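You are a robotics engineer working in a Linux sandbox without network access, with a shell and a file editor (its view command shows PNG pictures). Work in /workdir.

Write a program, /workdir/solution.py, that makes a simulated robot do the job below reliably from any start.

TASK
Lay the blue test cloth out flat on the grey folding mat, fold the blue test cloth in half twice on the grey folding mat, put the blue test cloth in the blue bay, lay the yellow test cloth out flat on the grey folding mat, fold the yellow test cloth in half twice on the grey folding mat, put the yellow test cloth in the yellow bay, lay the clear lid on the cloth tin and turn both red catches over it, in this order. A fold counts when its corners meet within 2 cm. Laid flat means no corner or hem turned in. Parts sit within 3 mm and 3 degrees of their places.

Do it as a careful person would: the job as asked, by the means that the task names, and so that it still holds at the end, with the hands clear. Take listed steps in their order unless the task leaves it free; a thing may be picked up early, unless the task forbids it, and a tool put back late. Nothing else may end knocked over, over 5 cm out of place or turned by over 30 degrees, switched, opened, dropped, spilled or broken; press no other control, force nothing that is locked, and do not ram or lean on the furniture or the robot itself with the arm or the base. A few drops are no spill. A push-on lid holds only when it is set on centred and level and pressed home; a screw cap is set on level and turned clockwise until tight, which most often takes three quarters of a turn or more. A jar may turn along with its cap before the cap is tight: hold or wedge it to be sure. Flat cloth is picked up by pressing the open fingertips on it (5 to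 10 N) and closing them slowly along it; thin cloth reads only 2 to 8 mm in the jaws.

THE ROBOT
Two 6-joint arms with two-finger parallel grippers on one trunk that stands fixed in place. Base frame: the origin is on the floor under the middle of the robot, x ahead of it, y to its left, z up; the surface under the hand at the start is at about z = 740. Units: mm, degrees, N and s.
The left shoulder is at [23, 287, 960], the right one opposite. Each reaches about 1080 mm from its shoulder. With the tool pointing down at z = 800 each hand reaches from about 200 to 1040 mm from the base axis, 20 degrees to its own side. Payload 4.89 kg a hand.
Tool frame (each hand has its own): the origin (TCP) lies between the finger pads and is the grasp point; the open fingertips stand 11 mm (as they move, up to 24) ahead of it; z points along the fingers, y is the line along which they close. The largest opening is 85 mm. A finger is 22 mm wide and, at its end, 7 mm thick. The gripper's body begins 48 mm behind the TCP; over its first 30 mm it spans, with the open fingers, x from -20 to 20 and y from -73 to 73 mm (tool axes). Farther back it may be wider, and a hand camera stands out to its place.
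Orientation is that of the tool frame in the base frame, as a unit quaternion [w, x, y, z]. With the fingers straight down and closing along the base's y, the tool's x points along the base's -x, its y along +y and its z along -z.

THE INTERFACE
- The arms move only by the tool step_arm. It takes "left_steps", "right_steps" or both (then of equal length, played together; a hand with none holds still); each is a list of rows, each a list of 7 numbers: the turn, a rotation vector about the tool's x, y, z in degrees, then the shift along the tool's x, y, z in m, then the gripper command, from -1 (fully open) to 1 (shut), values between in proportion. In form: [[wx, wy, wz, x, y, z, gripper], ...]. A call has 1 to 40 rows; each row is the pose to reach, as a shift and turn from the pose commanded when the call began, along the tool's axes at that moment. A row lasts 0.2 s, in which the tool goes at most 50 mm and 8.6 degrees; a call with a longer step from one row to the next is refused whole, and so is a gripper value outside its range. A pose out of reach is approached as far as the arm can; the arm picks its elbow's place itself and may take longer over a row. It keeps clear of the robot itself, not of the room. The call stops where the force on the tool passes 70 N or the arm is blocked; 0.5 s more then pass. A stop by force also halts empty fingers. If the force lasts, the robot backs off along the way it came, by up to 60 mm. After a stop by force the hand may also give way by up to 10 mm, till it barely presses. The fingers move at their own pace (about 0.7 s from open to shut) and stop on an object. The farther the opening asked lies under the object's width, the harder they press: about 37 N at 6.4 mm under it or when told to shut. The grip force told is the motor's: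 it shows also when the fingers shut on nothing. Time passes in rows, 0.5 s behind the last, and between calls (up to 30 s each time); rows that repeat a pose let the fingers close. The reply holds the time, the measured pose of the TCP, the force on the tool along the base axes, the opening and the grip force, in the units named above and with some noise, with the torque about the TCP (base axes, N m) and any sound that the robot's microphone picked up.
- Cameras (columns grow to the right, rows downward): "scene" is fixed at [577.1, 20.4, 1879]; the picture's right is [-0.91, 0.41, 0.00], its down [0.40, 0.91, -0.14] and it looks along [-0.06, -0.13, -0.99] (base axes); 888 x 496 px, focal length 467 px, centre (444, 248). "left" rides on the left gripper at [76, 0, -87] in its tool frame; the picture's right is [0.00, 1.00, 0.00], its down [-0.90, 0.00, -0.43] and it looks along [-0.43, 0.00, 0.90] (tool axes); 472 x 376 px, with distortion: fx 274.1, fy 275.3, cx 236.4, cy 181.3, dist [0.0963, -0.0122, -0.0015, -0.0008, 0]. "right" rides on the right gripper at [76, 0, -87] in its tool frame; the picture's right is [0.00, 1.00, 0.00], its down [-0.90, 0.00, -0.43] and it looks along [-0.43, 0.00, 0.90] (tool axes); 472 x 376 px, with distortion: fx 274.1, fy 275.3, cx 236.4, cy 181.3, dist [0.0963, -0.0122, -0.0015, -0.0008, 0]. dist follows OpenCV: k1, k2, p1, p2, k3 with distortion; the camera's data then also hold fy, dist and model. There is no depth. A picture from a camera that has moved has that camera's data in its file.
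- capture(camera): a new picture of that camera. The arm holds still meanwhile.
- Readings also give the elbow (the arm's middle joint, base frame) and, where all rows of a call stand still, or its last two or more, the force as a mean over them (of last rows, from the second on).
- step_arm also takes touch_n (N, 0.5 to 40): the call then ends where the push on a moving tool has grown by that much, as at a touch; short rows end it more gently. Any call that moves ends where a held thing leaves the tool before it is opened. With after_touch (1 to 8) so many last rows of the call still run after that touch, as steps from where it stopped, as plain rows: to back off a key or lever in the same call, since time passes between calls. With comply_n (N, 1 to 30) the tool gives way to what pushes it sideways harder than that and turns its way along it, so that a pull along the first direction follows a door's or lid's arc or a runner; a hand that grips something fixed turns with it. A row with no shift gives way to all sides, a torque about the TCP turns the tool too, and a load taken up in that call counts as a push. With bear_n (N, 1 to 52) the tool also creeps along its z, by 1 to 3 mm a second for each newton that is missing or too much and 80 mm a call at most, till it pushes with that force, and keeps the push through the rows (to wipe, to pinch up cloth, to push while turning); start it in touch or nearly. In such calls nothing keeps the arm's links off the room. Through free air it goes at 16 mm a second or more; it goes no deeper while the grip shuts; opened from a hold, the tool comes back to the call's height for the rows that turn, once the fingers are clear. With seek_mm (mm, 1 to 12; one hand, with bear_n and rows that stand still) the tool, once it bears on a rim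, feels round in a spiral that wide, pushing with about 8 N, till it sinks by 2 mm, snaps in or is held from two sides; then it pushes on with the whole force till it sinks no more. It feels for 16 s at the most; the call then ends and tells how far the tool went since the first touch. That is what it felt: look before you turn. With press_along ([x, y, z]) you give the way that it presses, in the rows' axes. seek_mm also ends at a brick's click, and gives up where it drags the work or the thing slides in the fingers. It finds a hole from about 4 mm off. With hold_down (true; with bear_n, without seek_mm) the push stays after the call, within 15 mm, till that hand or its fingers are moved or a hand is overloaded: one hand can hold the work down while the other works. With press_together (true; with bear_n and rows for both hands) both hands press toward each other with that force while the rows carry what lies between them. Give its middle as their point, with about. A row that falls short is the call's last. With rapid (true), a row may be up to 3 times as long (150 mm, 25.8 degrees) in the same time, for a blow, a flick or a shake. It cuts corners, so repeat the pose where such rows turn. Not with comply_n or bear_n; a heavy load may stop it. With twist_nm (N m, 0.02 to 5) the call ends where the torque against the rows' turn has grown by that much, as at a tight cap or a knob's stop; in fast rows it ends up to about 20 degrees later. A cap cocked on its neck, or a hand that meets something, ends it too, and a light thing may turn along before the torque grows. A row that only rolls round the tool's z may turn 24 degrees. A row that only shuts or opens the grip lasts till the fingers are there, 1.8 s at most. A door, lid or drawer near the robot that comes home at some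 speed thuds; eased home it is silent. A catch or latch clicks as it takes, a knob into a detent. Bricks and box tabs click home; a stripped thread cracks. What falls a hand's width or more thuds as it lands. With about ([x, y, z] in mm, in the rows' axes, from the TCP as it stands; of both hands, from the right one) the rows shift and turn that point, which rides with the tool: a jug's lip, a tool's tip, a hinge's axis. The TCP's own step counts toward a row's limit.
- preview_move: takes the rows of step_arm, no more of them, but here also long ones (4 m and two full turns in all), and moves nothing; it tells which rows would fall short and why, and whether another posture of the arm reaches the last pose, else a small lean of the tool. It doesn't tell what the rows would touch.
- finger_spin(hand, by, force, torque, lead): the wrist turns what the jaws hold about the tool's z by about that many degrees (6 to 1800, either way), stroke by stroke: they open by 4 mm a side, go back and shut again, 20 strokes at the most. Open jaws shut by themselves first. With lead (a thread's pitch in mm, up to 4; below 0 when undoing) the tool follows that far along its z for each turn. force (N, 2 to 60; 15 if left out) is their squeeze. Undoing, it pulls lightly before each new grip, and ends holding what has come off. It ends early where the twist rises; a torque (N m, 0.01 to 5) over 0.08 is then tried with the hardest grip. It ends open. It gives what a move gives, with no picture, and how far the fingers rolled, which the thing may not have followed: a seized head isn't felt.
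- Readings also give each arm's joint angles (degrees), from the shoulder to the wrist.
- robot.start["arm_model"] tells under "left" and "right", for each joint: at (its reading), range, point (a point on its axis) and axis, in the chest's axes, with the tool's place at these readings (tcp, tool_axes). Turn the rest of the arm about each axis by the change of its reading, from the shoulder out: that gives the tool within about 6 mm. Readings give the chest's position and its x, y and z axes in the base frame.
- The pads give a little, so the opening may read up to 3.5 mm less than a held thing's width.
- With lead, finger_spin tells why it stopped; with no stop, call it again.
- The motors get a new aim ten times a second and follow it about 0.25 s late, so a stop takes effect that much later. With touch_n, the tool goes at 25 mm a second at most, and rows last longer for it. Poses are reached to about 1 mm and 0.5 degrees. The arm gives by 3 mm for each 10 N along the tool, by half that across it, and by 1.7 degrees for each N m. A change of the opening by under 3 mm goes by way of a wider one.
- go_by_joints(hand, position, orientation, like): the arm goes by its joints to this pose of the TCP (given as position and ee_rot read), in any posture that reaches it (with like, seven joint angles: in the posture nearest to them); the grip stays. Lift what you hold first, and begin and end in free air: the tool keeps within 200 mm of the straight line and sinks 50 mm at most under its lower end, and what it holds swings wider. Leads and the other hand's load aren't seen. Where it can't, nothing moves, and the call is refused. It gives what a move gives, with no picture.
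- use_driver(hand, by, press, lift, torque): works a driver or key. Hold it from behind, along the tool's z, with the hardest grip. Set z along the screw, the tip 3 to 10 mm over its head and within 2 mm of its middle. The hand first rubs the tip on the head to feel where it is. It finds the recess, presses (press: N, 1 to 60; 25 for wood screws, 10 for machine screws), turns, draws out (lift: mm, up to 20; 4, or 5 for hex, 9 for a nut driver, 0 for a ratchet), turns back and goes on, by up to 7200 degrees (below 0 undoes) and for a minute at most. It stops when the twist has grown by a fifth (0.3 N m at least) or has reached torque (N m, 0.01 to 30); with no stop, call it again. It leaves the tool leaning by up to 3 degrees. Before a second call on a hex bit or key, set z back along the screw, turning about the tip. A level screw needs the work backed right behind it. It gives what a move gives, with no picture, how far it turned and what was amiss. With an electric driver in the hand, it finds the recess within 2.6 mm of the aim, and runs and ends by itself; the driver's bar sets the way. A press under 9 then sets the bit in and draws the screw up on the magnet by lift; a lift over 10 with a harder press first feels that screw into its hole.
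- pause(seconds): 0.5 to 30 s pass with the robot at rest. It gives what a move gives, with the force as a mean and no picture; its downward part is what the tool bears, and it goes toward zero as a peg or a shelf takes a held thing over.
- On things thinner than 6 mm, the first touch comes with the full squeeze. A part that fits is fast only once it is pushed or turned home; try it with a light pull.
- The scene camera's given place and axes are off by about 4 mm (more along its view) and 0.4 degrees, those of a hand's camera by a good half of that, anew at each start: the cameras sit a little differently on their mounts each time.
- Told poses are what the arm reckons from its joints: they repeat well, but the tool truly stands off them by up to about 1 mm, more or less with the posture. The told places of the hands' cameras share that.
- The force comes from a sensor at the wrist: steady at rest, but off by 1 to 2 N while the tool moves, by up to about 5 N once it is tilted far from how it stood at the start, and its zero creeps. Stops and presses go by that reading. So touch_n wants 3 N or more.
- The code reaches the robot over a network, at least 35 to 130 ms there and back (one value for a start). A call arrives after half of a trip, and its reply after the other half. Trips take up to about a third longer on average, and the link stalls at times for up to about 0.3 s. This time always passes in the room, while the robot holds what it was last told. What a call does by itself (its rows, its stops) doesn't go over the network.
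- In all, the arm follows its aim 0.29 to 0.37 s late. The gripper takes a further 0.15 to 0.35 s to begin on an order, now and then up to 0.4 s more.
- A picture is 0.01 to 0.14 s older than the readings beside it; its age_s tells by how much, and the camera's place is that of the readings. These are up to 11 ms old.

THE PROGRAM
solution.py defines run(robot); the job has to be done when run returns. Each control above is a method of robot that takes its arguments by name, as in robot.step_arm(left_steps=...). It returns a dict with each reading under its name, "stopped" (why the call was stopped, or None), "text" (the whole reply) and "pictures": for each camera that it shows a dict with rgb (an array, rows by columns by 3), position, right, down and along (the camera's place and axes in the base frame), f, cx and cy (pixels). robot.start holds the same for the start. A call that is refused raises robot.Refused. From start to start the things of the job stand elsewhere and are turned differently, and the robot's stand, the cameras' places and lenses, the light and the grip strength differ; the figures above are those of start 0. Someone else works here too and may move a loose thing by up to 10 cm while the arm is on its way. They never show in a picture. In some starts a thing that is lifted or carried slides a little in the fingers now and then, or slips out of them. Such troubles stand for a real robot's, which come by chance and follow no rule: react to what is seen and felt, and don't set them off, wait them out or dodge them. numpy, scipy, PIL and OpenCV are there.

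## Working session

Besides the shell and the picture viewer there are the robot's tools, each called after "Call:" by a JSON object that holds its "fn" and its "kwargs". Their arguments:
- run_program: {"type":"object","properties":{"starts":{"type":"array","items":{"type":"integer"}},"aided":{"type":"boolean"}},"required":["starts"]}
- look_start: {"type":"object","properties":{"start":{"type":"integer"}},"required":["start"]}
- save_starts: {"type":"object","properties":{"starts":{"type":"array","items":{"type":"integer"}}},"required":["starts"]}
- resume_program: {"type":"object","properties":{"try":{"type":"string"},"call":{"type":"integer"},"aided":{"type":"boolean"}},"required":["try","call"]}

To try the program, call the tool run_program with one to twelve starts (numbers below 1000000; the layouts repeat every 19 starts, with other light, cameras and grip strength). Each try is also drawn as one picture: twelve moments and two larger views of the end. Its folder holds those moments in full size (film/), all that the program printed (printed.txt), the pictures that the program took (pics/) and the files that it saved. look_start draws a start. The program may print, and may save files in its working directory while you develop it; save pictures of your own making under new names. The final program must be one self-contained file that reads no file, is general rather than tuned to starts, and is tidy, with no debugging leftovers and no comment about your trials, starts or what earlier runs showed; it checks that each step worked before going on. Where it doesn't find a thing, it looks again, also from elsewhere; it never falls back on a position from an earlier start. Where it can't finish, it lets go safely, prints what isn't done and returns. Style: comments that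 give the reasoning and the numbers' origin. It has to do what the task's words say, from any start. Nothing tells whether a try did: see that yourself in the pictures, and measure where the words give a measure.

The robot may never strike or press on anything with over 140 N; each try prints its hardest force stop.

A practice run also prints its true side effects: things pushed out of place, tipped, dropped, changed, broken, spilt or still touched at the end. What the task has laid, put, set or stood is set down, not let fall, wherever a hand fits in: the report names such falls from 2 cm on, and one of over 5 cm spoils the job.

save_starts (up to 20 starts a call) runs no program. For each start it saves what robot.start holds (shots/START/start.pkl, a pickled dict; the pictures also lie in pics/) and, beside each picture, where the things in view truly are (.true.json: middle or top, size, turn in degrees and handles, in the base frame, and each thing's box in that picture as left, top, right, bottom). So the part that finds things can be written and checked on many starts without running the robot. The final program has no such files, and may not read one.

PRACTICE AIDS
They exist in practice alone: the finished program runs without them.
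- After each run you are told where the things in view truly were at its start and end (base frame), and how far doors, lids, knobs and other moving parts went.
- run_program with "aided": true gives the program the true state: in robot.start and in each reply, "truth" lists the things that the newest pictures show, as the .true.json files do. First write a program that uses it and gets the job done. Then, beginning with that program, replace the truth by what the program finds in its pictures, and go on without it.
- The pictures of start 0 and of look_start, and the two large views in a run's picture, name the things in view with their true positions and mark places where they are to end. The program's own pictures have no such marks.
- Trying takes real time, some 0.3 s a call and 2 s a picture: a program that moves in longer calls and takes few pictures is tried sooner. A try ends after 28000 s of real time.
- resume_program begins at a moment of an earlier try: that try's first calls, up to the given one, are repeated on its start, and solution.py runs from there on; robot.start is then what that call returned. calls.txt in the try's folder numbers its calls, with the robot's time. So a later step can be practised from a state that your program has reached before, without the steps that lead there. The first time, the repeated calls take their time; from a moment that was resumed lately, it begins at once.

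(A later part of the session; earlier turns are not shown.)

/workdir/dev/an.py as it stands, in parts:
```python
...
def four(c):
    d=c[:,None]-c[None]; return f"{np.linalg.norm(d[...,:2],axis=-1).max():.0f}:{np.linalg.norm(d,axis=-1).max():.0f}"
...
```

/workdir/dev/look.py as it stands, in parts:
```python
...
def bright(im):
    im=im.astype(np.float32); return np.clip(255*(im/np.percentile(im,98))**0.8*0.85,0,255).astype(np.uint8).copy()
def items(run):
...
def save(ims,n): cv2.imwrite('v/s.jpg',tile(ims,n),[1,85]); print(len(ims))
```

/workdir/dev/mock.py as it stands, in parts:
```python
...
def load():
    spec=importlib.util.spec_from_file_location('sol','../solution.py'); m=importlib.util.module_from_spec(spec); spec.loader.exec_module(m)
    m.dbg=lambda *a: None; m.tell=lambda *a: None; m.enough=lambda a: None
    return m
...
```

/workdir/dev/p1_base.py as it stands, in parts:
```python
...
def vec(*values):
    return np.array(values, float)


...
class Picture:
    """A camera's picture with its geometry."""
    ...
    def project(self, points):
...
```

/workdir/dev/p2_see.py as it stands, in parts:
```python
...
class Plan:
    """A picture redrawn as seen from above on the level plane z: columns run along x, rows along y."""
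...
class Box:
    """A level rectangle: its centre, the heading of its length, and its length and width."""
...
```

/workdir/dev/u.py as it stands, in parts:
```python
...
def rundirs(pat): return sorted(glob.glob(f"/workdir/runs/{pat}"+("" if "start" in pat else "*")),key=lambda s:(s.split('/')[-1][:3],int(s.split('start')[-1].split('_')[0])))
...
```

```bash
cd /workdir/dev; cat p3_bench.py; cat ed.py mock.py; cat t40.py t37.py t21.py an.py; ls /workdir /workdir/runs 2>/dev/null | head -40
```

```text
# The side wall stands 158 mm from the tin's middle and the right forearm's end 165 mm to that side of
# an upright tool, so over the tin the fingertips lean toward the wall, which swings the arm away from it.
TIN_LEAN = 9.0
LID_GRIP_Z = 774.0          # the TCP for a lid on the mat: the fingertips then stay 3 mm over its plate
WALL_Z = 787.0              # the top of the tin's walls
LID_HIGH_Z = LID_GRIP_Z + 80   # the rim then passes 10 mm over the knobs
SEAT_RISE = 39.5            # from the mat to the lid's seat; caught on a wall it stands 3 to 8 mm higher


def lid_axes(hand, yaw):
    """The tool's axes for holding a lid whose length has this heading."""
    return down(yaw) if hand == "left" else down(yaw - 90, way(yaw - 90) * TIN_LEAN)


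class Bench:
    """The mat, the tin, its lid and its catches."""

    def __init__(self, arms):
        self.arms = arms
        self.mat = None
        self.grey = None
        self.tin = None

    def parked(self, hand):
        """Beside the mat, where the hand casts no shadow on it and clears the cabinet and the wall."""
        return at(self.mat + (vec(-120, 340) if hand == "left" else vec(-60, -280)), 1020), down(), None

    def survey(self):
        """Find the mat, and on its edges the errors of the hand cameras' mounts (about 2 mm and 0.2 degrees)."""
        arms = self.arms
        for spot in ((500, -120), (620, -120), (400, -120), (500, 30), (500, -250)):
            mat = find_mat(arms.view("right", eye(at(spot, MAT_Z), 460), left=(vec(460, 330, 1080), down(), 85)))
            if mat:
                break
        else:
            raise Trouble("the mat is not in sight")
        self.mat = mat.centre
        # A mount's error turns with the hand and grows with its height, while the mat stays put.
        views = []
        for hand, offset, height, yaw, lean in (("right", (0, 0), 460, 0, -10), ("right", (0, -40), 460, -90, -5),
                                                ("right", (0, -160), 300, -90, TIN_LEAN), ("left", (0, 120), 420, -90, -5),
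                                                ("left", (-110, 238), 190, -90, 15)):
            picture = arms.view(hand, eye(at(mat.centre + offset, MAT_Z), height, yaw, lean), **{OTHER[hand]: self.parked(OTHER[hand])})
            places, sides = mat_edges(picture, mat)
            views.append((hand, picture, picture.project(np.c_[places, np.full(len(places), MAT_Z)]), sides))

        def misfits(values):
            box, mounts = Box(values[:2], values[2], np.add(MAT_SIZE, values[3])), dict(zip(HANDS, values[4:].reshape(2, 6)))
            edges = [box.misfit(Picture(seen.data, mounts[hand]).on_plane(pixels, MAT_Z), sides)
                     for hand, seen, pixels, sides in views if len(sides)]
            return np.r_[np.concatenate(edges), values[3] / 1.5, values[4:] / np.tile(np.repeat((1.5, 0.15), 3), 2)]

        values = optimize.least_squares(misfits, np.r_[mat.centre, mat.yaw, np.zeros(13)], loss="soft_l1").x
        self.mat = values[:2]
        arms.mount.update(zip(HANDS, values[4:].reshape(2, 6)))
        dbg('MOUNT', *[np.round(v, 2).tolist() for v in (values[4:10], values[10:])], [len(v[3]) for v in views])
        plan = Plan(views[0][1], self.mat - vec(0, 80), vec(160, 140), mm=4)
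        self.grey = np.median(plan.rgb[plan.seen], 0)
        arms.go("left", *self.parked("left"))

    def see_tin(self, gap=85):
        """The tin, its catches and the picture. The tin is loose, so it is looked at before each use."""
        for offset in ((45, -360), (130, -360), (-40, -360), (45, -260)):
            picture = self.arms.view("right", (*eye(at(self.mat + offset, 790), 300, -90, TIN_LEAN)[:2], gap))
            catches = find_catches(picture, self.grey)
            if catches:
                front, back = (catch.pivot for catch in catches)
                self.tin = Box((front + back) / 2, heading(back - front), (358, 184))
                return self.tin, catches, picture
        raise Trouble("the tin is not in sight")

    def see_lid(self, hand, first=None):
        """Look for the lid where it was, then beside the mat and on it."""
        spots = [self.mat + offset for offset in ((60, 320), (200, 330), (-40, 280), (0, 100), (0, -80))]
        for spot in ([] if first is None else [first]) + spots[0 if hand == "left" else 3:]:
            lid = find_lid(self.arms.view(hand, eye(at(spot, MAT_Z), 420)), spot, vec(330, 330))
            if lid:
                return lid
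        raise Trouble("the lid is not in sight")

    def grip_handle(self, hand, place, yaw):
        """Grip the handle that has this heading, with the TCP at this place.

        The left hand takes it across. The right hand takes it by its ends, since then it can lean while
        the lid stays level.
        """
        arms = self.arms
        width = HANDLE[1] if hand == "left" else HANDLE[0]
        arms.go(hand, place + 32 * UP, lid_axes(hand, yaw), min(85, width + 40))
        arms.go(hand, place, step=5, touch_n=5)
        if arms.pos(hand)[2] < place[2] + 4:
            arms.go(hand, gap=0)
            if abs(arms.gap(hand) - width) < 4:
                return True
        self.let_go(hand)
        return False

    def take_lid(self, hand, lid):
        """Pick the lid from the table, after a last look in case it was moved."""
        for _ in range(6):
            yaw = wrap(lid.yaw, 180)
            pose = eye(at(lid.centre, RIM_Z), 300, *((yaw, 0) if hand == "left" else (yaw - 90, TIN_LEAN)))
            seen = find_lid(self.arms.view(hand, pose), lid.centre, vec(280, 280)) or self.see_lid(hand, lid.centre)
            moved, lid = norm(seen.centre - lid.centre) > 15, seen
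            if not moved and self.grip_handle(hand, at(lid.centre, LID_GRIP_Z), yaw + wrap(lid.yaw - yaw, 180)):
                return
        raise Trouble("the lid's handle could not be gripped")

    def set_down(self, hand, place):
        """Lower the held lid until it is borne, which is expected with the TCP at this place."""
        if self.arms.go(hand, place + 12 * UP, step=20):
            self.arms.go(hand, place - 8 * UP, step=2.5, touch_n=5)

    def let_go(self, hand):
        self.arms.move({hand: [(None, None, 85), (self.arms.pos(hand) + 70 * UP, None, None, 25)]})

    def shift_lid(self, lid, goal):
        """The left hand lays the lid at the goal, lengthwise ahead. It carries it low, in case it slips."""
        arms = self.arms
        for _ in range(4):
            self.take_lid("left", lid)
            carry = LID_GRIP_Z + 18
            # It turns where its corners, 201 mm out, miss both the cabinet and the heaps.
            turning = at(self.mat + vec(-10, 220), carry)
            if arms.move({"left": [(at(arms.pos("left"), carry), None, None, 10), (turning, None, None, 30),
                                   (None, down()), (at(goal, carry), None, None, 30)]}):
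                self.set_down("left", at(goal, LID_GRIP_Z))
            self.let_go("left")
            lid = self.see_lid("left", goal)
            if norm(lid.centre - goal) < 20 and abs(wrap(lid.yaw, 180)) < 10:
                return lid
        raise Trouble("the lid could not be moved")

    def clear_mat(self):
        """Move the lid aside if it lies on the mat."""
        self.arms.go("right", *self.parked("right"))
        lid = self.see_lid("left")
        if lid.corners()[:, 1].min() < self.mat[1] + MAT_SIZE[1] / 2 - 3:
            self.shift_lid(lid, self.mat + vec(5, 365))
        self.arms.go("left", *self.parked("left"))

    def seat_lid(self, tin):
        """Put the lid in corner first, since its rim has only 1 mm of play.

        The tilted lid dips one corner well inside the walls and slides into the tin's corner. As it is
        levelled, the walls guide the rim like the blades of scissors, and the loose tin gives a little.
        """
        arms = self.arms
        seat = at(tin.centre, LID_GRIP_Z + SEAT_RISE)
        frame = turn(UP, tin.yaw)
        corner = frame @ vec(-178, 90, WALL_Z - seat[2])

        def pose(shift, pitch, roll, step=None):
            tilt = turn(frame[:, 1], -pitch) @ turn(frame[:, 0], -roll)
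            return seat + corner + frame @ shift - tilt @ corner, tilt @ lid_axes("right", tin.yaw), None, step

        # The far end must still miss its knob, 9 mm off. Sideways, a second try allows for a slide in the fingers.
        for spare in (5, 11):
            inside, home = vec(4.5, -spare, 1.5), vec(-2.5, spare - 2, 1.5)
            if arms.move({"right": [pose(inside + 12 * UP, 2, 3, 20), (), pose(inside, 2, 3, 4), (), pose(home, 2, 3, 3),
                                    pose(home, 2, 1.5), pose(home, 2, 0), pose(home, 1.3, 0), pose(home, 0.6, 0), pose(home, 0, 0)]}):
                arms.move({"right": [pose(home - vec(-1.5, 1, 9), 0, 0, 2)]}, touch_n=5)
            if abs(arms.gap("right") - HANDLE[0]) > 4:
                return False
            if arms.pos("right")[2] < seat[2] + 1.9:
                return True
            arms.go("right", arms.pos("right") + 14 * UP)
        self.set_down("right", seat)
        return False

    def retrieve_lid(self, goal):
        """Bring back to the mat a lid that slipped out or lies askew on the tin, at whatever height and tilt."""
        arms = self.arms
        for offset in ((45, -280), (45, -360), (20, -120), (45, -280), (45, -200)):
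            found = locate_handle(*(arms.view("right", eye(at(self.mat + offset + vec(x, 0), 790), 340, -90, TIN_LEAN)) for x in (-70, 70)))
            # On the mat the handle's middle is at z = 763; 3 mm more spare the fingertips a tilted plate.
            if found and self.grip_handle("right", found[0] + (LID_GRIP_Z - 760) * UP, found[1]):
                high = max(LID_HIGH_Z, arms.pos("right")[2] + 25)
                if arms.move({"right": [(at(arms.pos("right"), high), None, None, 15), (at(goal, high), lid_axes("right", 0), None, 35)]}):
                    self.set_down("right", at(goal, LID_GRIP_Z + 3))
                    self.let_go("right")
                    break
                self.let_go("right")
        return self.see_lid("right", goal)

    def lay_lid(self):
        """Only the left hand reaches the lid and only the right one the tin, so it changes hands on the mat."""
        arms = self.arms
        meeting = self.mat + vec(10, 0)
        arms.go("right", *self.parked("right"))
        lid = self.shift_lid(self.see_lid("left"), meeting)
        arms.go("left", *self.parked("left"))
        for _ in range(5):
            tin = self.see_tin()[0]
            self.take_lid("right", lid)
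            low, beside = LID_GRIP_Z + 18, tin.centre + vec(0, 215)
            seated = arms.move({"right": [(at(arms.pos("right"), low), None, None, 10), (at(beside, low), lid_axes("right", tin.yaw), None, 30),
                                          (at(beside, LID_HIGH_Z), None, None, 25), (at(tin.centre, LID_HIGH_Z), None, None, 35)]}) and self.seat_lid(tin)
            self.let_go("right")
            if seated:
                tin, _, picture = self.see_tin()
                if any(norm(bar.centre - tin.centre) < 4.5 for bar in find_handles(picture)):
                    return
            lid = self.retrieve_lid(meeting)
        raise Trouble("the lid does not seat")

    def turn_catch(self, catch, tin):
        """Turn a knob in a loose fork, which does not drag the tin, until it clicks at its stop."""
        arms = self.arms

        def fork(z, angle, gap, step=None):
            return tips(at(catch.pivot, z), down(tin.yaw - 90 + catch.sense * angle, vec(0, -TIN_LEAN)), gap, step)

        clicked = False
        arms.move({"right": [fork(870, catch.angle, 26), fork(822, catch.angle, 26, 25)]})
        if arms.move({"right": [fork(799, catch.angle, 26, 5)]}, touch_n=5):
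            arms.move({"right": [fork(799, catch.angle, 12), ()]})
            # The knob lags the 12 mm fork by about 8 degrees.
            for angle in (97, 102, 106):
                arms.move({"right": [fork(799, angle, 12), ()]})
                clicked = "click" in arms.state["text"]
                if clicked:
                    break
            arms.move({"right": [fork(799, 92, 26), ()]})
        arms.go("right", arms.pos("right") + 70 * UP, step=25)
        return clicked

    def turn_catches(self):
        """A catch is shut when its knob is seen along the tin and it has clicked or been driven home twice."""
        sure = [0, 0]
        for _ in range(4):
            tin, catches, _ = self.see_tin()
            todo = [index for index, catch in enumerate(catches) if catch.angle < 78 or sure[index] < 2]
            if not todo:
                return
            for index in todo:
                sure[index] += 2 if self.turn_catch(catches[index], tin) else 1
        raise Trouble("a catch does not turn")
class Ed:
    def __init__(s,f): s.f=f; s.s=open(f).read()
    def rep(s,a,b,cnt=1):
        assert s.s.count(a)==cnt,(a,s.s.count(a)); s.s=s.s.replace(a,b)
    def between(s,a,b,new):
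        i=s.s.index(a); j=s.s.index(b,i); s.s=s.s[:i]+new+s.s[j:]
    def save(s): open(s.f,'w').write(s.s)
# a teleporting robot, to catch exceptions and refused rows offline
import numpy as np, sys, pickle, glob
from scipy.spatial.transform import Rotation as R
from look import items
import importlib.util
def load():
    spec=importlib.util.spec_from_file_location('sol','../solution.py'); m=importlib.util.module_from_spec(spec); spec.loader.exec_module(m)
    m.dbg=lambda *a: None; m.tell=lambda *a: None; m.enough=lambda a: None
    return m
class Fake:
    class Refused(Exception): pass
    def __init__(s,cap):
        s.st={h+k:v for h,y in(('left',200),('right',-300)) for k,v in(('_position',[500,y,1000]),('_ee_rot',[0,0,1,0]),('_finger_gap',85),('_ft_force',[0,0,0]))}; s.start=dict(s.st); s.cap=cap; s.t=0; s.trace=[]
    def capture(s,camera): return dict(s.st,pictures={camera:s.cap['pic']})
    def step_arm(s,**kw):
        for h in('left','right'):
            rows=kw.get(h+'_steps')
            if rows is None: continue
            rows=np.array(rows); assert len(rows)<=40 and np.abs(rows[:,6]).max()<=1
            d=np.diff(np.vstack([np.zeros(3),rows[:,3:6]]),axis=0); assert np.linalg.norm(d,axis=1).max()<=0.05,d
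            rr=R.from_rotvec(np.vstack([np.zeros(3),rows[:,:3]]),degrees=True); assert np.degrees((rr[:-1].inv()*rr[1:]).magnitude()).max()<=8.6
            w,x,y,z=s.st[h+'_ee_rot']; r=R.from_quat([x,y,z,w]); p=np.array(s.st[h+'_position'])+r.apply(rows[-1,3:6]*1000)
            x,y,z,w=(r*rr[-1]).as_quat(); s.st[h+'_ee_rot']=[w,x,y,z]; s.st[h+'_position']=p.tolist(); s.st[h+'_finger_gap']=max(2,(1-rows[-1,6])*42.5)
            s.st[h+'_ft_force']=[0,0,6.0 if p[2]<768 else 0]; s.trace.append((h,np.round(p).tolist()))
        s.t+=len(kw.get("left_steps") or kw["right_steps"])*.2+.6
        return dict(s.st,stopped=None,text='')
def setup(m,it):
    r=Fake(it['cap']); a=m.Arms(r); b=m.Bench(a)
    b.mat=np.array(it['cap']['truth']['grey folding mat']['top'][:2]); b.grey=(1,1,1); b.tin=m.Box(b.mat+m.vec(45,-360),0,(358,184)); b.see_tin=lambda *a: (b.tin,None,None)
    f=m.Folder(a,b,it['colour']); o=f.look(it['c'][:,:2].mean(0)); return r,f,o
if __name__=='__main__':
    m=load(); m.OPT.update(light=3.5, land=4.5, lean=25, drag=9, inset=3, hold='A')
    for it in items('063_start128'):
        if 'grey folding mat' not in it['cap']['truth']: continue
        r,f,o=setup(m,it); t=it['tag']
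        if t=='it0': f.fetch(o,m.flank); f.fetch(o,m.nip)
        elif t[:2]=='it':
            for g in (m.flank,m.nip):
                p=f.choose(o,g)
                if p: f.spread(o,p,False)
        elif t=='iron': f.wipe(o); print(r.trace[-2:], o.quad().round())
        elif t=='fold1': f.fold_again(o); f.unfold(o.quad()[0],o.centre)
        elif t=='fold2':
            for m.OPT['hold'] in 'AB': f.stow(o)
            print(r.trace[-5:], f.bay().centre)
        print(t,round(r.t),end='; ')
# corner offsets by layer (bottom to top) in the frame: a = away from the fold line, b = toward the hems
import sys,numpy as np
from u import rundirs
from an import parse,four
np.set_printoptions(linewidth=200,suppress=True)
f=lambda v:'('+','.join(f'{x:3.0f}' for x in v)+')'
rows={}
for run in sys.argv[1].split(','):
  for d in rundirs(run):
    order=None
    for l in open(d+'/log.txt'):
        w=l.split()
        if l.startswith('KW'): kw=dict(x.split('=') for x in w[1:])
        if l.startswith('GRIP') and len(w)==3: grip=w[1:]
        if not l.startswith('TRUE'): continue
        tag,col,c=w[1],w[2],parse(l)[0]; sense=-1 if col=='blue' else 1
        if tag in('it0','iron','smooth') or tag[:2]=='it': flat=c; order=None
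        if tag=='fold1':
            lower=set(np.argsort(flat[:,1])[:2]); i=np.argsort(c[:,0]*sense)
            up=sorted(i[:2],key=lambda k:k not in lower); down=sorted(i[2:],key=lambda k:k in lower)
            order=down+up; q=c[order]; f1=f(q[0,:2]-q[1,:2])+f(q[3,:2]-q[2,:2])+' z'+f(q[:,2]-742)
        if order is not None and tag in('hang','fold2','bay') and np.ptp(c[:,0])<60 and np.ptp(c[:,1])<60:
            q=c[order]; o=np.c_[(q[:,:2]-q[:,:2].mean(0))*(-sense,1),q[:,2]-(742 if tag!='hang' else q[:,2].mean())]
            if tag=='hang': print(d.split('start')[1]+col[0],*[kw.get(k,'') for k in sys.argv[2:]],grip,'F1',f1)
            print('    ',tag.ljust(6),*map(f,o),four(c)); rows.setdefault(tag,[]).append(o)
for t,v in rows.items(): print(t,len(v),'mean',*map(f,np.mean(v,0)),'sd',*map(f,np.std(v,0)))
from look import *
from an import four, pairs
import sys
tags=sys.argv[2].split(','); starts=sys.argv[3].split(',')
half=int(sys.argv[5]); s=float(sys.argv[6])
ims=[view(it,half,s,four(it['c']) if it['tag']=='fold2' else '') for it in items(sys.argv[1]) if it['tag'] in tags and (it['start'] in starts or it['start']+it['colour'][0] in starts or starts==['all']) and (it['tag']!='fold2' or np.ptp(it['c'][:,0])<150)]
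save(ims,int(sys.argv[4]))
# usage: t21.py RUN tags starts [cols] [scale]
from look import *
from an import four, pairs
import sys
tags=sys.argv[2].split(','); starts=sys.argv[3].split(',')
sc=float(sys.argv[5]) if len(sys.argv)>5 else .8
ims=[cv2.resize(rawview(it),None,fx=sc,fy=sc,interpolation=cv2.INTER_AREA) for it in items(sys.argv[1]) if it['tag'] in tags and (it['start'] in starts or it['start']+it['colour'][0] in starts or starts==['all'])]
save(ims,int(sys.argv[4]) if len(sys.argv)>4 else 4)
import glob,re,ast,sys,numpy as np
from u import rundirs
def parse(l):
    c=np.array(ast.literal_eval(l[l.index('[['):l.index(']]')+2])); return c,float(l.split()[-2])
def pairs(c):
    best=min(([(0,1),(2,3)],[(0,3),(1,2)]),key=lambda p:sum(np.linalg.norm(c[a]-c[b]) for a,b in p))
    best=sorted(best,key=lambda p:c[p[0],0])
    return '/'.join(f"{np.linalg.norm(c[a,:2]-c[b,:2]):.0f}:{np.linalg.norm(c[a]-c[b]):.0f}" for a,b in best)
def four(c):
    d=c[:,None]-c[None]; return f"{np.linalg.norm(d[...,:2],axis=-1).max():.0f}:{np.linalg.norm(d,axis=-1).max():.0f}"
if __name__=='__main__':
  keys=sys.argv[2:]
  for d in rundirs(sys.argv[1]):
    s=''; kw={}; t=0
    for l in open(d+'/log.txt'):
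        w=l.split()
        if not w: continue
        m=re.match(r'\[\d+ \d+s t=([\d.]+)',l)
        if m: t=float(m.group(1))
        if l.startswith('TRUE'):
            c,op=parse(l)
            if w[1]=='it0': s+='\n'+d.split('start')[1]+w[2][0]+' '; last=c
            elif w[1].startswith('it'): s+=f"{op*100:.0f} "; last=c
            elif w[1]=='smooth': s+=f"~{op*100:.0f} "; last=c
            elif w[1]=='iron': s+=f"i{op*100:.0f} "; last=c
            elif w[1]=='fold1': s+=f"| z{max(last[:,2])-742:.0f} F1 {pairs(c)} "
            elif w[1]=='press1': s+=f'P '
            elif w[1] in('fold2','press2','bay'): s+=f"{w[1].replace('fold','F')} {four(c)} "
            if w[1]=='bay': s+=' '.join(kw.get(k,'') for k in keys)
        elif l.startswith('KW'): kw=dict(x.split('=') for x in w[1:])
        elif l.startswith('CHOICE'): s+= ('B' if w[1]=='points' else w[1][0])+'>'
        elif l.startswith('GRIP'):
            g=[float(x) for x in w[1:3] if x[0] in '-0123456789']; s+=('!' if min(g)<=1 else '#' if max(g)>5.5 else '')
        elif l.startswith('FLIP'): s+='F'
        elif l.startswith('FETCH'): s+='f>'
        elif l.startswith('BARE'): s+=f"b{float(w[1]):.0f} "
        elif l.startswith('BUNDLE'): s+=f"w{float(w[1]):.0f} "
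        elif l.startswith('REDO'): s+='REDO'
        elif l.startswith('DONE'): s+=' DONE'
        elif 'STOP' in l and 'touch_n' not in l: s+='(stop)' if 'limit' in l else '(slip)'
        elif 'out of reach' in l: s+='(reach)'
        elif 'Error' in l or 'Trouble:' in l: s+=l.strip()[-50:]
    print((s[1:] if s[:1]=='\n' else s)+f' t={t:.0f}')
/workdir:
dev
pics
runs
shots
solution.py
start0

/workdir/runs:
002_start0
003_start0
003_start3
003_start5
003_start9
004_start0
004_start14
004_start15
004_start16
004_start3
004_start4
004_start5
004_start9
005_start16
006_start111
006_start16
006_start35
006_start54
006_start73
006_start92
007_start0
007_start11
007_start14
007_start15
007_start16
007_start18
007_start3
007_start4
007_start5
007_start9
008_start19
```

```bash
cd /workdir/dev; python3 t40.py 064 inset hold | head -90; python3 an.py 064 inset hold; cat look.py u.py
```

```text
132b 8 A ['1.7', '2.3'] F1 (  3,  3)( -3, -9) z(  1,  1,  2,  3)
     hang   (-16, -6, -6) (-14, -6,-12) (  6, 12, -2) ( 24, -0, 20) 40:51
     fold2  (  3, -8,  1) ( 10, -6,  1) ( -3, 15,  2) (-10, -0,  3) 25:25
     bay    ( -3, -4,  3) (  5, -5,  3) (  3, 11,  7) ( -5, -3,  6) 16:17
133b 8 B ['1.6', '2.3'] F1 ( -3, -1)( -5, -2) z(  1,  1,  1, 11)
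     hang   (-11, -8,  1) ( -4, -1, -3) ( -3,  8, -3) ( 17,  1,  5) 29:30
     fold2  ( -1,-10,  1) (  1, -1,  2) ( -0, 11,  1) (  1,  1, 13) 21:21
     bay    (  4, -4,  3) (  2, -6,  4) ( -3,  8,  4) ( -4,  1, 16) 15:16
133y 8 B ['1.6', '3.2'] F1 (  3, -2)(  7, -3) z(  4,  1,  1, 13)
     hang   (-15, -7,  0) ( -1,  8, -2) ( -1,  6, -3) ( 18, -8,  4) 33:33
     fold2  ( -8, -5,  1) (  3,  4,  1) (  2,  4,  1) (  2, -4, 12) 14:15
134b 15 A ['1.6', '2.7'] F1 (  4, -1)( -3, -4) z(  3,  1,  1,  2)
     hang   ( -7, -5,  6) (  1,  4, -3) (  2, 10, -5) (  5, -9,  1) 19:21
     fold2  ( -6, -3,  1) ( -1,  2,  3) (  6,  6,  6) (  0, -5,  6) 15:16
     bay    ( -5, -2,  3) (  2,  2, 10) (  3,  3, 11) ( -1, -3, 11) 9:12
134y 15 A ['2.0', '2.3'] F1 ( -1,  1)( -2,  0) z(  4,  1,  1,  2)
     hang   (-18, -2,  6) ( -4,  8, -2) (  6, -2, -6) ( 16, -4,  2) 35:35
     fold2  ( -8, -6,  1) (  2,  2,  2) (  4,  4,  3) (  0, -0,  4) 15:15
135b 8 B ['1.6', '2.4'] F1 (  4,  2)(  2, -5) z(  2,  2,  2,  2)
     hang   (-29,  1,  3) (  2,  4, -3) ( 13,  4, -2) ( 14, -8,  2) 44:44
     fold2  ( -6, -7,  1) (  3,  1,  1) (  1,  7,  5) (  3, -2,  5) 16:16
135y 8 B ['1.6', '1.9'] F1 (-11,  0)( -3, -2) z( 22,  1,  1,  1)
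     hang   (-31, -1,  8) (  3,  0, -2) (  1,  2, -8) ( 28, -2,  2) 59:59
     fold2  ( -9, -4,  0) ( -2,  0,  1) (  7,  3,  1) (  5,  1,  2) 17:17
137b 15 A ['2.0', '2.5'] F1 ( -2, -4)( -2,  1) z( 11,  1,  1,  2)
     hang   (-24, -1,  4) (  2,  1, -4) (  8,  3, -3) ( 14, -2,  4) 37:37
     fold2  ( -7, -5,  1) (  4, -4,  3) (  1,  9,  4) (  2,  1,  6) 16:16
138b 8 A ['1.6', '2.4'] F1 ( 10,  5)(  5, -1) z(  4,  6,  1,  1)
     hang   ( -7, -4,  6) ( -7,  2, -6) (  8,  0, -2) (  7,  0,  2) 16:17
     fold2  ( -9,  1,  1) (  3,  1,  1) (  4, -2,  3) (  1,  1,  3) 13:13
     bay    ( -6, -4,  3) (  1, -2,  3) (  4,  0,  6) (  0,  4,  7) 11:11
139b 15 B ['1.9', '2.6'] F1 ( -3, -5)( -6, -4) z(  5,  3,  2, 12)
     hang   (-20, -2,  2) (-10,  7, -2) ( 10,  4, -3) ( 20, -8,  3) 41:41
     fold2  ( -7,  0,  1) (  4,  2,  1) (  4,  3,  5) ( -2, -5, 15) 11:17
139y 8 A ['1.6', '2.9'] F1 (  0,  1)(  1, -3) z(  6,  1,  3,  9)
     hang   (-19,-12,  5) ( -3, -4, -5) (  7, 14, -3) ( 14,  2,  3) 36:37
     fold2  ( -8, -7,  1) (  4, -5,  2) (  4,  8,  6) ( -1,  3, 11) 19:20
     bay    ( -7, -5,  3) (  4, -2,  4) (  2,  3, 19) (  1,  3, 20) 12:20
140b 8 B ['1.2', '3.2'] F1 ( -9,  0)( -7, -2) z(  2,  1,  4,  8)
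     hang   (-12, 10, -1) (-10,  6,  0) (  2, -4, -3) ( 18,-12,  4) 37:37
     fold2  ( -2,  6,  1) ( -2,  4,  2) (  2, -0,  3) (  2,-10,  8) 17:19
     bay    (  8,  5,  3) ( 13,  3,  3) ( -7, -2,  9) (-14, -7, 13) 29:30
140y 15 B ['1.7', '2.3'] F1 (  3, -1)(  7,  0) z(  1,  1,  1,  2)
     hang   (-14, -2,  3) (  3,  2, -3) (  4,  5, -5) (  6, -6,  5) 20:21
     fold2  ( -5, -2,  1) (  2,  1,  1) (  4,  5,  2) ( -1, -5,  4) 11:11
     bay    (  2,  2,  3) (  3,  0,  3) (  5,  6,  4) (-11, -8,  6) 21:21
141b 8 A ['1.7', '2.5'] F1 ( 11,  2)(  7, -2) z(  1,  1,  1,  2)
     hang   (-10,-10,  7) ( -8,  9, -4) (  0,  0, -1) ( 18,  1, -1) 30:31
     fold2  (-22,-17,  6) (  7,  7,  6) (  8,  4,  8) (  6,  5, 14) 38:38
     bay    (-27,-21, 11) (  9,  7,  3) ( 10,  8,  3) (  8,  7,  5) 47:48
142y 8 A ['1.7', '3.1'] F1 (  5, -2)(  8, -1) z(  6,  2,  1,  2)
     hang   (-13, -2,  3) (-11,  2,  0) (  9,  6, -3) ( 16, -8, -1) 30:30
     fold2  ( -5, -7,  1) (  0, -1,  1) (  2,  9,  1) (  2, -1,  3) 17:17
     bay    ( -7, -4,  3) (  2, -1,  3) (  4,  9,  3) (  2, -5,  5) 17:17
143b 8 B ['1.5', '1.5'] F1 (  4,  3)(  6,  1) z(  1,  1,  1,  1)
     hang   (-21, -7, -1) (-12,  2,  0) ( 16,  3,  1) ( 16,  2,  0) 38:38
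     fold2  (  0, -5,  1) (  0,  1,  1) ( -1,  3,  3) (  1,  1,  4) 8:8
     bay    (  7,  6,  3) (  4,  8,  3) ( -2,-14, 10) ( -9, -0,  6) 23:24
143y 15 B ['2.0', '2.4'] F1 (  0, -3)( -3,  3) z(  8,  4,  1,  1)
     hang   ( -7,-12,  3) ( -6, 12, -2) (  2, 10, -4) ( 10,-10,  2) 27:27
     fold2  ( -7,-15,  1) (  3,  8,  1) (  1,  9,  1) (  3, -1,  3) 25:25
hang 17 mean (-16, -4,  3) ( -5,  3, -3) (  5,  5, -3) ( 15, -4,  3) sd (  7,  5,  3) (  6,  5,  3) (  5,  5,  2) (  6,  5,  5)
fold2 17 mean ( -6, -5,  1) (  2,  1,  2) (  3,  6,  3) (  1, -1,  7) sd (  5,  5,  1) (  3,  4,  1) (  3,  4,  2) (  3,  4,  4)
bay 10 mean ( -3, -3,  4) (  5,  1,  4) (  2,  3,  8) ( -3, -1, 10) sd ( 10,  7,  2) (  4,  4,  2) (  5,  7,  5) (  6,  5,  5)
132b f>46 h>66 h>94 ~99 | z1 F1 4:4/9:10 b-5 w63 F2 25:25 bay 16:17 8 A
132y f>33 B>50 B>!49 n>49 f>(slip)!48 B>91 ~99 i100 q>F96 !
132y ~89 q>94 ~99 i100 | z11 F1 5:12/2:4 (reach)(reach)(slip)F2 273:273 REDO<run_path>.Trouble: time t=505
133b f>68 B>95 ~100 | z5 F1 3:6/1:1 (reach)(reach)(slip)F2 276:276 REDO
133b B>73 B>96 ~98 | z9 F1 3:3/5:11 b0 w48 F2 21:21 #bay 15:16 8 B
133y f>28 B>49 B>81 B>83 q>94 ~99 | z12 F1 8:14/4:5 b0 w51 F2 14:15 #bay 93:94 8 B t=560
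134b f>46 h>66 B>86 q>95 ~95 i98 q>95 ~100 | z10 F1 4:5/5:5 b0 w32 F2 15:16 bay 9:12 15 A
134y f>33 B>83 h>97 ~100 | z3 F1 2:2/1:3 b-0 w48 F2 15:15 bay 100:100 15 A DONE t=624
135b f>38 h>#65 h>92 ~100 | z1 F1 4:4/5:5 b-0 w50 F2 16:16 #bay 92:92 8 B
135y f>47 B>53 B>80 h>93 ~97 (stop)i98 q>F99 | z19 F1 4:4/11:24 b-0 w69 F2 17:17 bay 72:85 8 B DONE t=573
136b f>36 B>65 h>98 | z1 F1 5:5/3:4 b-6 w84 F2 150:150 bay 124:127 8 B
136y f>42 B>51 B>79 h>92 ~98 | z12 F1 2:5/5:5 (reach)(reach)(slip)F2 273:273 REDO
136y B>55 h>90 ~98 | z9 F1 6:8/8:9 (reach)(reach)(slip)F2 274:274 REDO
136y B>41 <run_path>.Trouble: time t=519
137b f>53 h>71 B>82 h>95 ~100 | z11 F1 9:17/1:4 (reach)(reach)(slip)F2 276:276 REDO
137b B>63 h>96 ~98 i100 | z8 F1 4:4/6:6 b-0 !F2 241:241 REDO
137b B>#74 h>#78 h>99 ~100 | z12 F1 4:11/2:2 b0 w25 F2 16:16 bay 103:103 15 A<run_path>.Trouble: time t=576
138b f>36 B>42 B>64 h>(slip)!59 n>!56 f>46 B>79 h>#84 q>98 ~99 i100 | z7 F1 1:1/1:11 (reach)(reach)(slip)F2 273:273 (reach)(reach)(slip)F2 270:270 REDO
138b B>63 B>91 ~100 | z2 F1 11:11/5:5 b-0 w34 F2 13:13 bay 11:11 8 A<run_path>.Trouble: time t=531
139b f>44 B>70 h>94 ~98 | z9 F1 6:6/7:12 b-4 w32 F2 11:17 #bay 136:137 15 B
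139y f>43 B>57 h>94 ~98 | z4 F1 6:7/7:7 (reach)(reach)(slip)F2 278:278 REDO
139y B>#81 h>89 ~99 q>98 ~99 | z6 F1 3:7/1:5 b-3 w47 F2 19:20 bay 12:20 8 A t=625
140b f>47 B>61 B>68 B>90 ~96 i98 | z9 F1 2:8/4:4 (reach)(reach)(slip)F2 276:276 (reach)(reach)(slip)F2 275:275 REDO
140b h>97 | z4 F1 9:9/7:8 b0 w51 F2 17:19 bay 29:30 8 B
140y f>31 B>41 B>80 h>93 ~99 | z1 F1 7:7/3:3 b-0 w39 F2 11:11 bay 21:21 15 B t=584
141b f>43 h>51 B>83 h>92 ~98 | z4 F1 3:8/0:4 (reach)(reach)(slip)F2 275:275 REDO
141b B>54 B>90 ~97 (stop)i99 | z10 F1 4:12/2:2 (reach)(reach)(slip)F2 272:272 (reach)(reach)(slip)F2 271:271 REDO
141b B>38 h>#92 ~98 i99 q>F93 ~99 i99 | z17 F1 11:11/7:7 b-1 w44 F2 38:38 bay 47:48 8 A<run_path>.Trouble: time t=620
142b f>27 B>#51 B>83 h>94 ~99 | z1 F1 1:1/1:3 b-4 w106 (reach)F2 93:93 bay 148:148 8 A
142y f>49 B>69 h>89 ~95 q>94 ~97 q>95 ~100 | z4 F1 8:8/5:7 b0 w34 F2 17:17 bay 17:17 8 A t=510
143b f>52 h>83 h>97 ~99 | z1 F1 5:5/6:6 b-0 w36 F2 8:8 bay 23:24 8 B
143y f>29 B>29 n>50 h>91 ~96 i98 q>98 ~99 (stop)i99 q>92 ~97 i100 q>93 ~100 | z8 F1 4:4/3:5 b0 w54 F2 25:25 bay 143:143 15 B t=616
# usage: look.py RUN tagregex [half] [s] [cols] : the capture just before each TRUE line that matches
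from u import *
from an import parse
import sys,re,os
def bright(im):
    im=im.astype(np.float32); return np.clip(255*(im/np.percentile(im,98))**0.8*0.85,0,255).astype(np.uint8).copy()
def items(run):
    for d in rundirs(run):
        cs={c['n']:c for c in caps(d)}; n=None; choice=''
        for l in open(d+'/log.txt'):
            m=re.match(r'\[(\d+) .*capture',l)
            if m: n=int(m.group(1))
            if l.startswith('CHOICE'): choice=l
            if l.startswith('TRUE') and n in cs:
                w=l.split(); c,op=parse(l)
                yield dict(start=d.split('start')[1],n=n,tag=w[1],colour=w[2],c=c,op=op,cap=cs[n],choice=choice,dir=d)
def view(it,half=170,s=1.2,label=''):
    return bright(clothview(it['cap'],it['colour'],half=half,s=s,label=f"{it['start']}{it['colour'][0]} {it['n']} {it['tag']} {it['op']} "+label))
def rawview(it): 
    im=bright(it['cap']['pic']['rgb'][:,:,::-1]); cv2.putText(im,f"{it['start']}{it['colour'][0]} {it['n']} {it['tag']}",(4,14),0,.5,(0,0,255),1)
    for k,p in enumerate(project(it['cap']['pic'],it['c'])): cv2.circle(im,tuple(map(int,p)),2,(0,0,255),-1); cv2.putText(im,str(k),tuple(map(int,p)),0,.4,(255,255,255))
    return im
def save(ims,n): cv2.imwrite('v/s.jpg',tile(ims,n),[1,85]); print(len(ims))
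import cv2,numpy as np,pickle,json
def project(p,P):
    P=np.asarray(P,float); d=P-np.asarray(p['position'])
    z=d@np.asarray(p['along']); x=d@np.asarray(p['right'])/z; y=d@np.asarray(p['down'])/z
    if 'dist' in p:
        k1,k2,p1,p2,k3=p['dist']; r2=np.minimum(x*x+y*y,3); g=1+k1*r2+k2*r2*r2+k3*r2**3
        x,y=x*g+2*p1*x*y+p2*(r2+2*x*x),y*g+p1*(r2+2*y*y)+2*p2*x*y
    u=p['cx']+p['f']*x; v=p['cy']+p.get('fy',p['f'])*y
    return np.stack([np.where(z>0,u,-1e4),np.where(z>0,v,-1e4)],-1)
def ortho(p,x0,x1,y0,y1,z,s=1.0,grid=0):
    xs=np.arange(x1,x0,-s); ys=np.arange(y1,y0,-s)
    X,Y=np.meshgrid(xs,ys,indexing='ij')
    uv=project(p,np.stack([X,Y,np.full_like(X,z,dtype=float)],-1)).astype(np.float32)
    im=cv2.remap(np.ascontiguousarray(p['rgb'][:,:,::-1]),uv[...,0],uv[...,1],cv2.INTER_CUBIC)
    if grid:
        for x in range(int(np.ceil(x0/grid))*grid,int(x1),grid):
            r=int((x1-x)/s); cv2.line(im,(0,r),(12,r),(0,0,255)); cv2.putText(im,str(x),(14,r+4),0,.4,(0,255,255))
            for y in range(int(np.ceil(y0/grid))*grid,int(y1),grid):
                c=int((y1-y)/s); cv2.circle(im,(c,r),1,(0,0,255),-1)
        for y in range(int(np.ceil(y0/grid))*grid,int(y1),grid):
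            c=int((y1-y)/s); cv2.line(im,(c,0),(c,12),(0,0,255)); cv2.putText(im,str(y),(c-12,24),0,.4,(0,255,255))
    return im
def loadpic(path):
    p=json.load(open(path[:-4]+'.json')); p['rgb']=cv2.imread(path)[:,:,::-1].copy(); return p
def tile(ims,n):
    h=max(i.shape[0] for i in ims); w=max(i.shape[1] for i in ims)
    ims=[cv2.copyMakeBorder(i,0,h-i.shape[0],0,w-i.shape[1],0) for i in ims]
    while len(ims)%n: ims.append(ims[0]*0)
    return np.vstack([np.hstack(ims[j:j+n]) for j in range(0,len(ims),n)])
import glob
def caps(d):
    out=[]
    with open(d+'/caps.pkl','rb') as f:
        while True:
            try: c=pickle.load(f)
            except EOFError: break
            c['pic']['rgb']=cv2.imdecode(c['pic']['png'],1); out.append(c)
    return out
def rundirs(pat): return sorted(glob.glob(f"/workdir/runs/{pat}"+("" if "start" in pat else "*")),key=lambda s:(s.split('/')[-1][:3],int(s.split('start')[-1].split('_')[0])))
def clothview(c,name=None,half=190,s=1.3,label='',z=745):
    ts=[t for n,t in c['truth'].items() if 'test cloth' in n and (name is None or name in n)]
    if not ts: return np.zeros((10,10,3),np.uint8)
    t=min(ts,key=lambda t:t['centre'][0])
    x,y,_=t['centre']
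    im=ortho(c['pic'],x-half,x+half,y-half,y+half,z,s)
    for k,o in enumerate(t['own_corners']):
        q=(int((y+half-o[1])/s),int((x+half-o[0])/s)); cv2.circle(im,q,2,(0,0,255),-1); cv2.putText(im,f'{k}:{int(o[2]-742)}',q,0,.4,(255,255,255))
    cv2.putText(im,label,(4,14),0,.5,(0,0,255),1)
    return im
```

```bash
cd /workdir/dev; python3 t21.py 064 carry all 5 0.62
```

```text
19
```

View /workdir/dev/v/s.jpg

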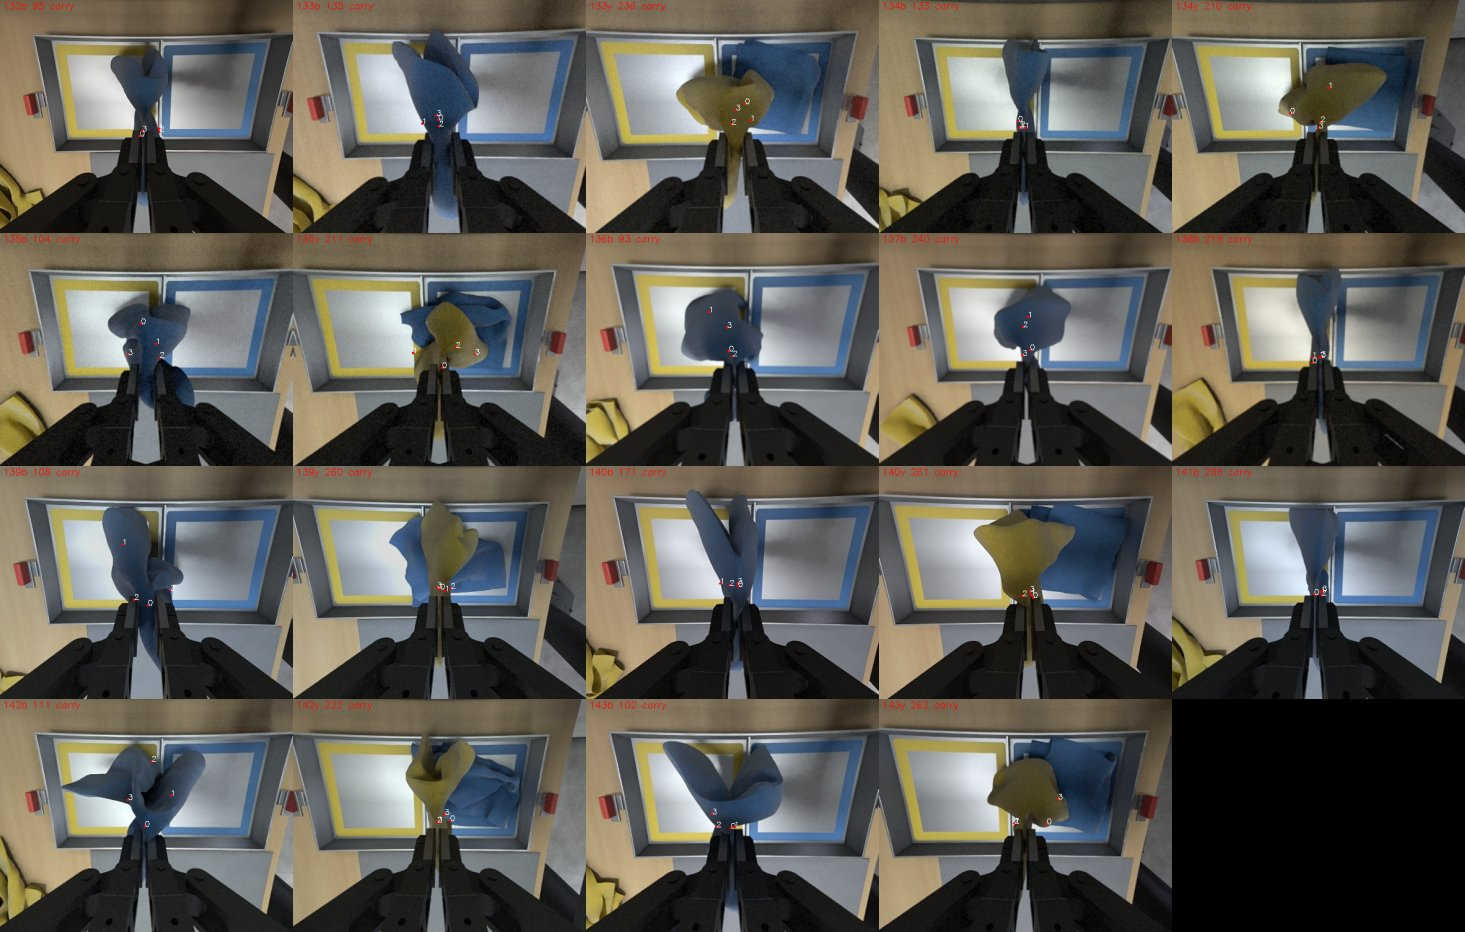

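```bash
cd /workdir/dev; cat > t41.py <<'E'
from look import *
from an import four
import sys
ims=[]
for it in items(sys.argv[1]):
    if it['tag']!=sys.argv[2] or np.ptp(it['c'][:,0])>60: continue
    p=it['cap']['pic']; q=project(p,it['c']); c=q.mean(0).astype(int)
    im=cv2.copyMakeBorder(p['rgb'][:,:,::-1],150,150,150,150,0)[c[1]+150-55:c[1]+150+45,c[0]+150-75:c[0]+150+75]
    im=cv2.resize(bright(im),None,fx=2.4,fy=2.4,interpolation=cv2.INTER_CUBIC)
    for k,u in enumerate((q-c+(75,55))*2.4): cv2.circle(im,tuple(map(int,u)),2,(0,0,255),-1)
    cv2.putText(im,f"{it['start']}{it['colour'][0]} {four(it['c'])}",(4,14),0,.5,(0,0,255),1); ims.append(im)
save(ims,4)
E
python3 t41.py 064 packet
```

```text
19
```

View /workdir/dev/v/s.jpg

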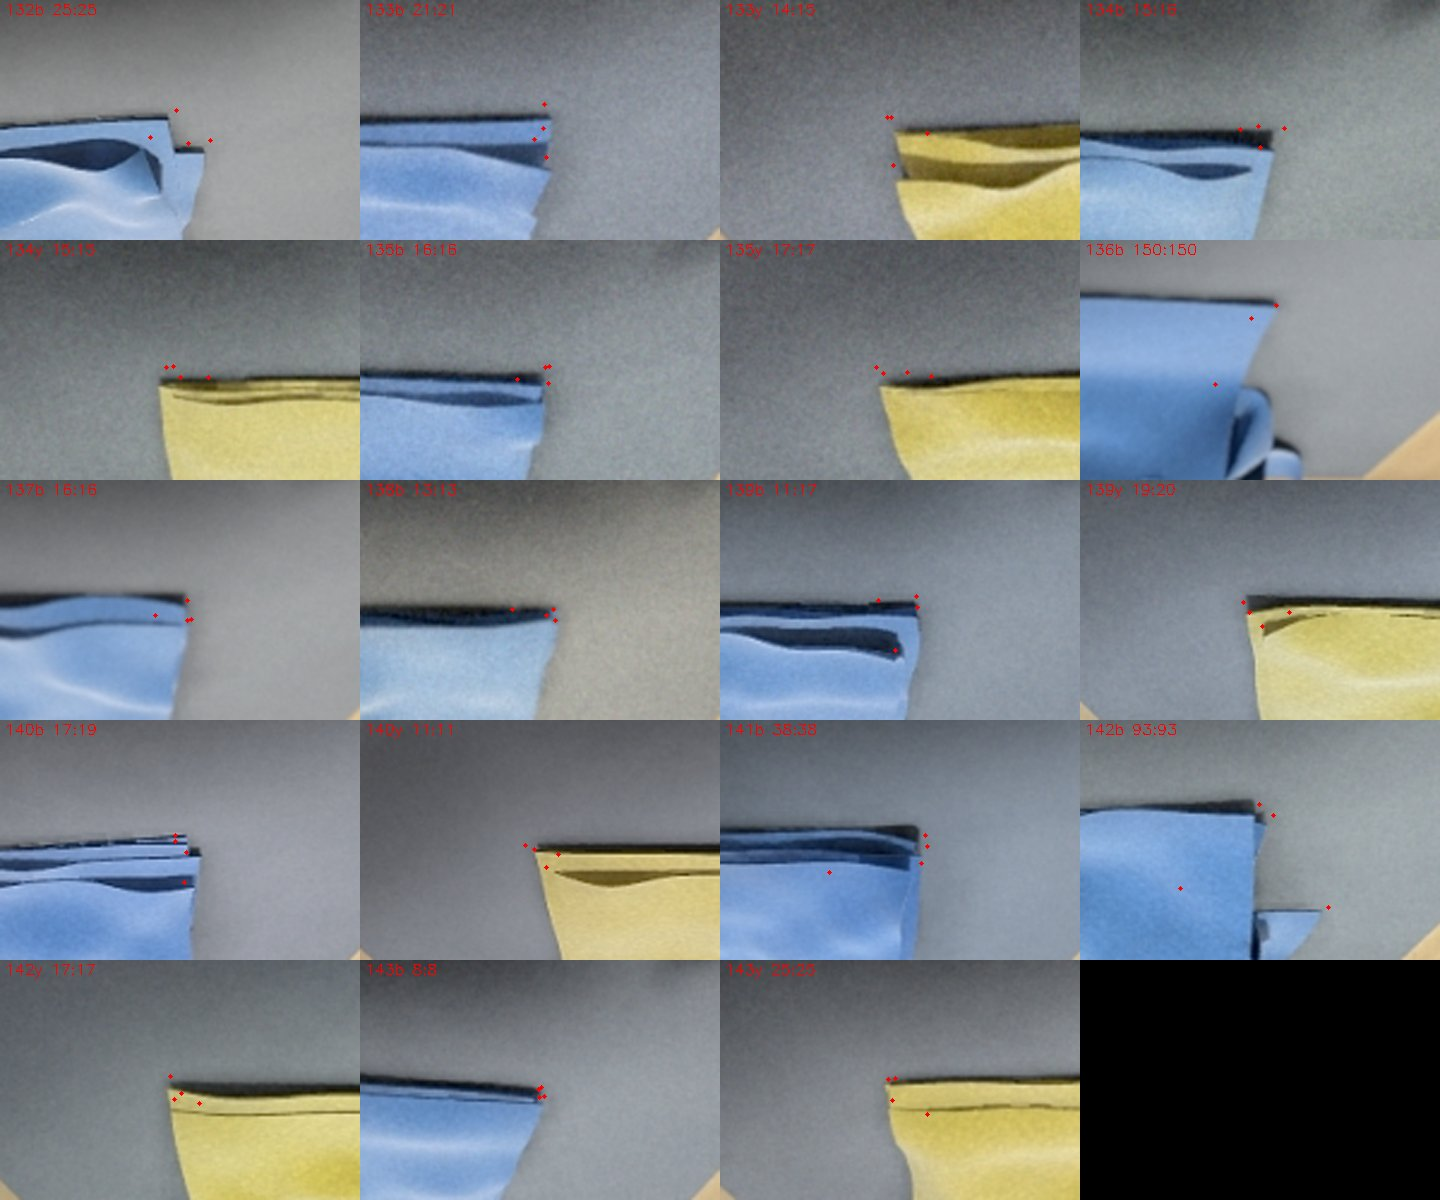

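```bash
cd /workdir/dev; cat > t42.py <<'E'
from look import *
from an import four
import sys,mock,ast
m=mock.load()
def bays(run):
    for d in rundirs(run):
        L=[l for l in open(d+'/log.txt') if l.startswith('BAY')]
        its=[it for it in items(d.split('/')[-1]) if it['tag']=='bay']
        for it,l in zip(its,L):
            it['bay']=m.Box(ast.literal_eval(l[4:l.index(']')+1]),float(l.split()[-1]),(174,174)); yield it
if __name__=='__main__':
  ims=[]
  for it in bays(sys.argv[1]):
    p=m.Picture(it['cap']['pic']); plan=m.Plan(p,it['bay'].centre,m.vec(125,125),z=747)
    im=cv2.resize(bright(plan.rgb[:,:,::-1]),None,fx=1.15,fy=1.15)
    for u in (it['c'][:,:2]-plan.origin)*1.15: cv2.circle(im,tuple(map(int,u)),2,(0,0,255),-1)
    cv2.putText(im,f"{it['start']}{it['colour'][0]} {four(it['c'])} z{it['cap']['truth'][it['colour']+' test cloth']['top_z']-744:.0f}",(4,14),0,.5,(0,0,255),1); ims.append(im)
  save(ims,5)
E
python3 t42.py 064
```

```text
19
```

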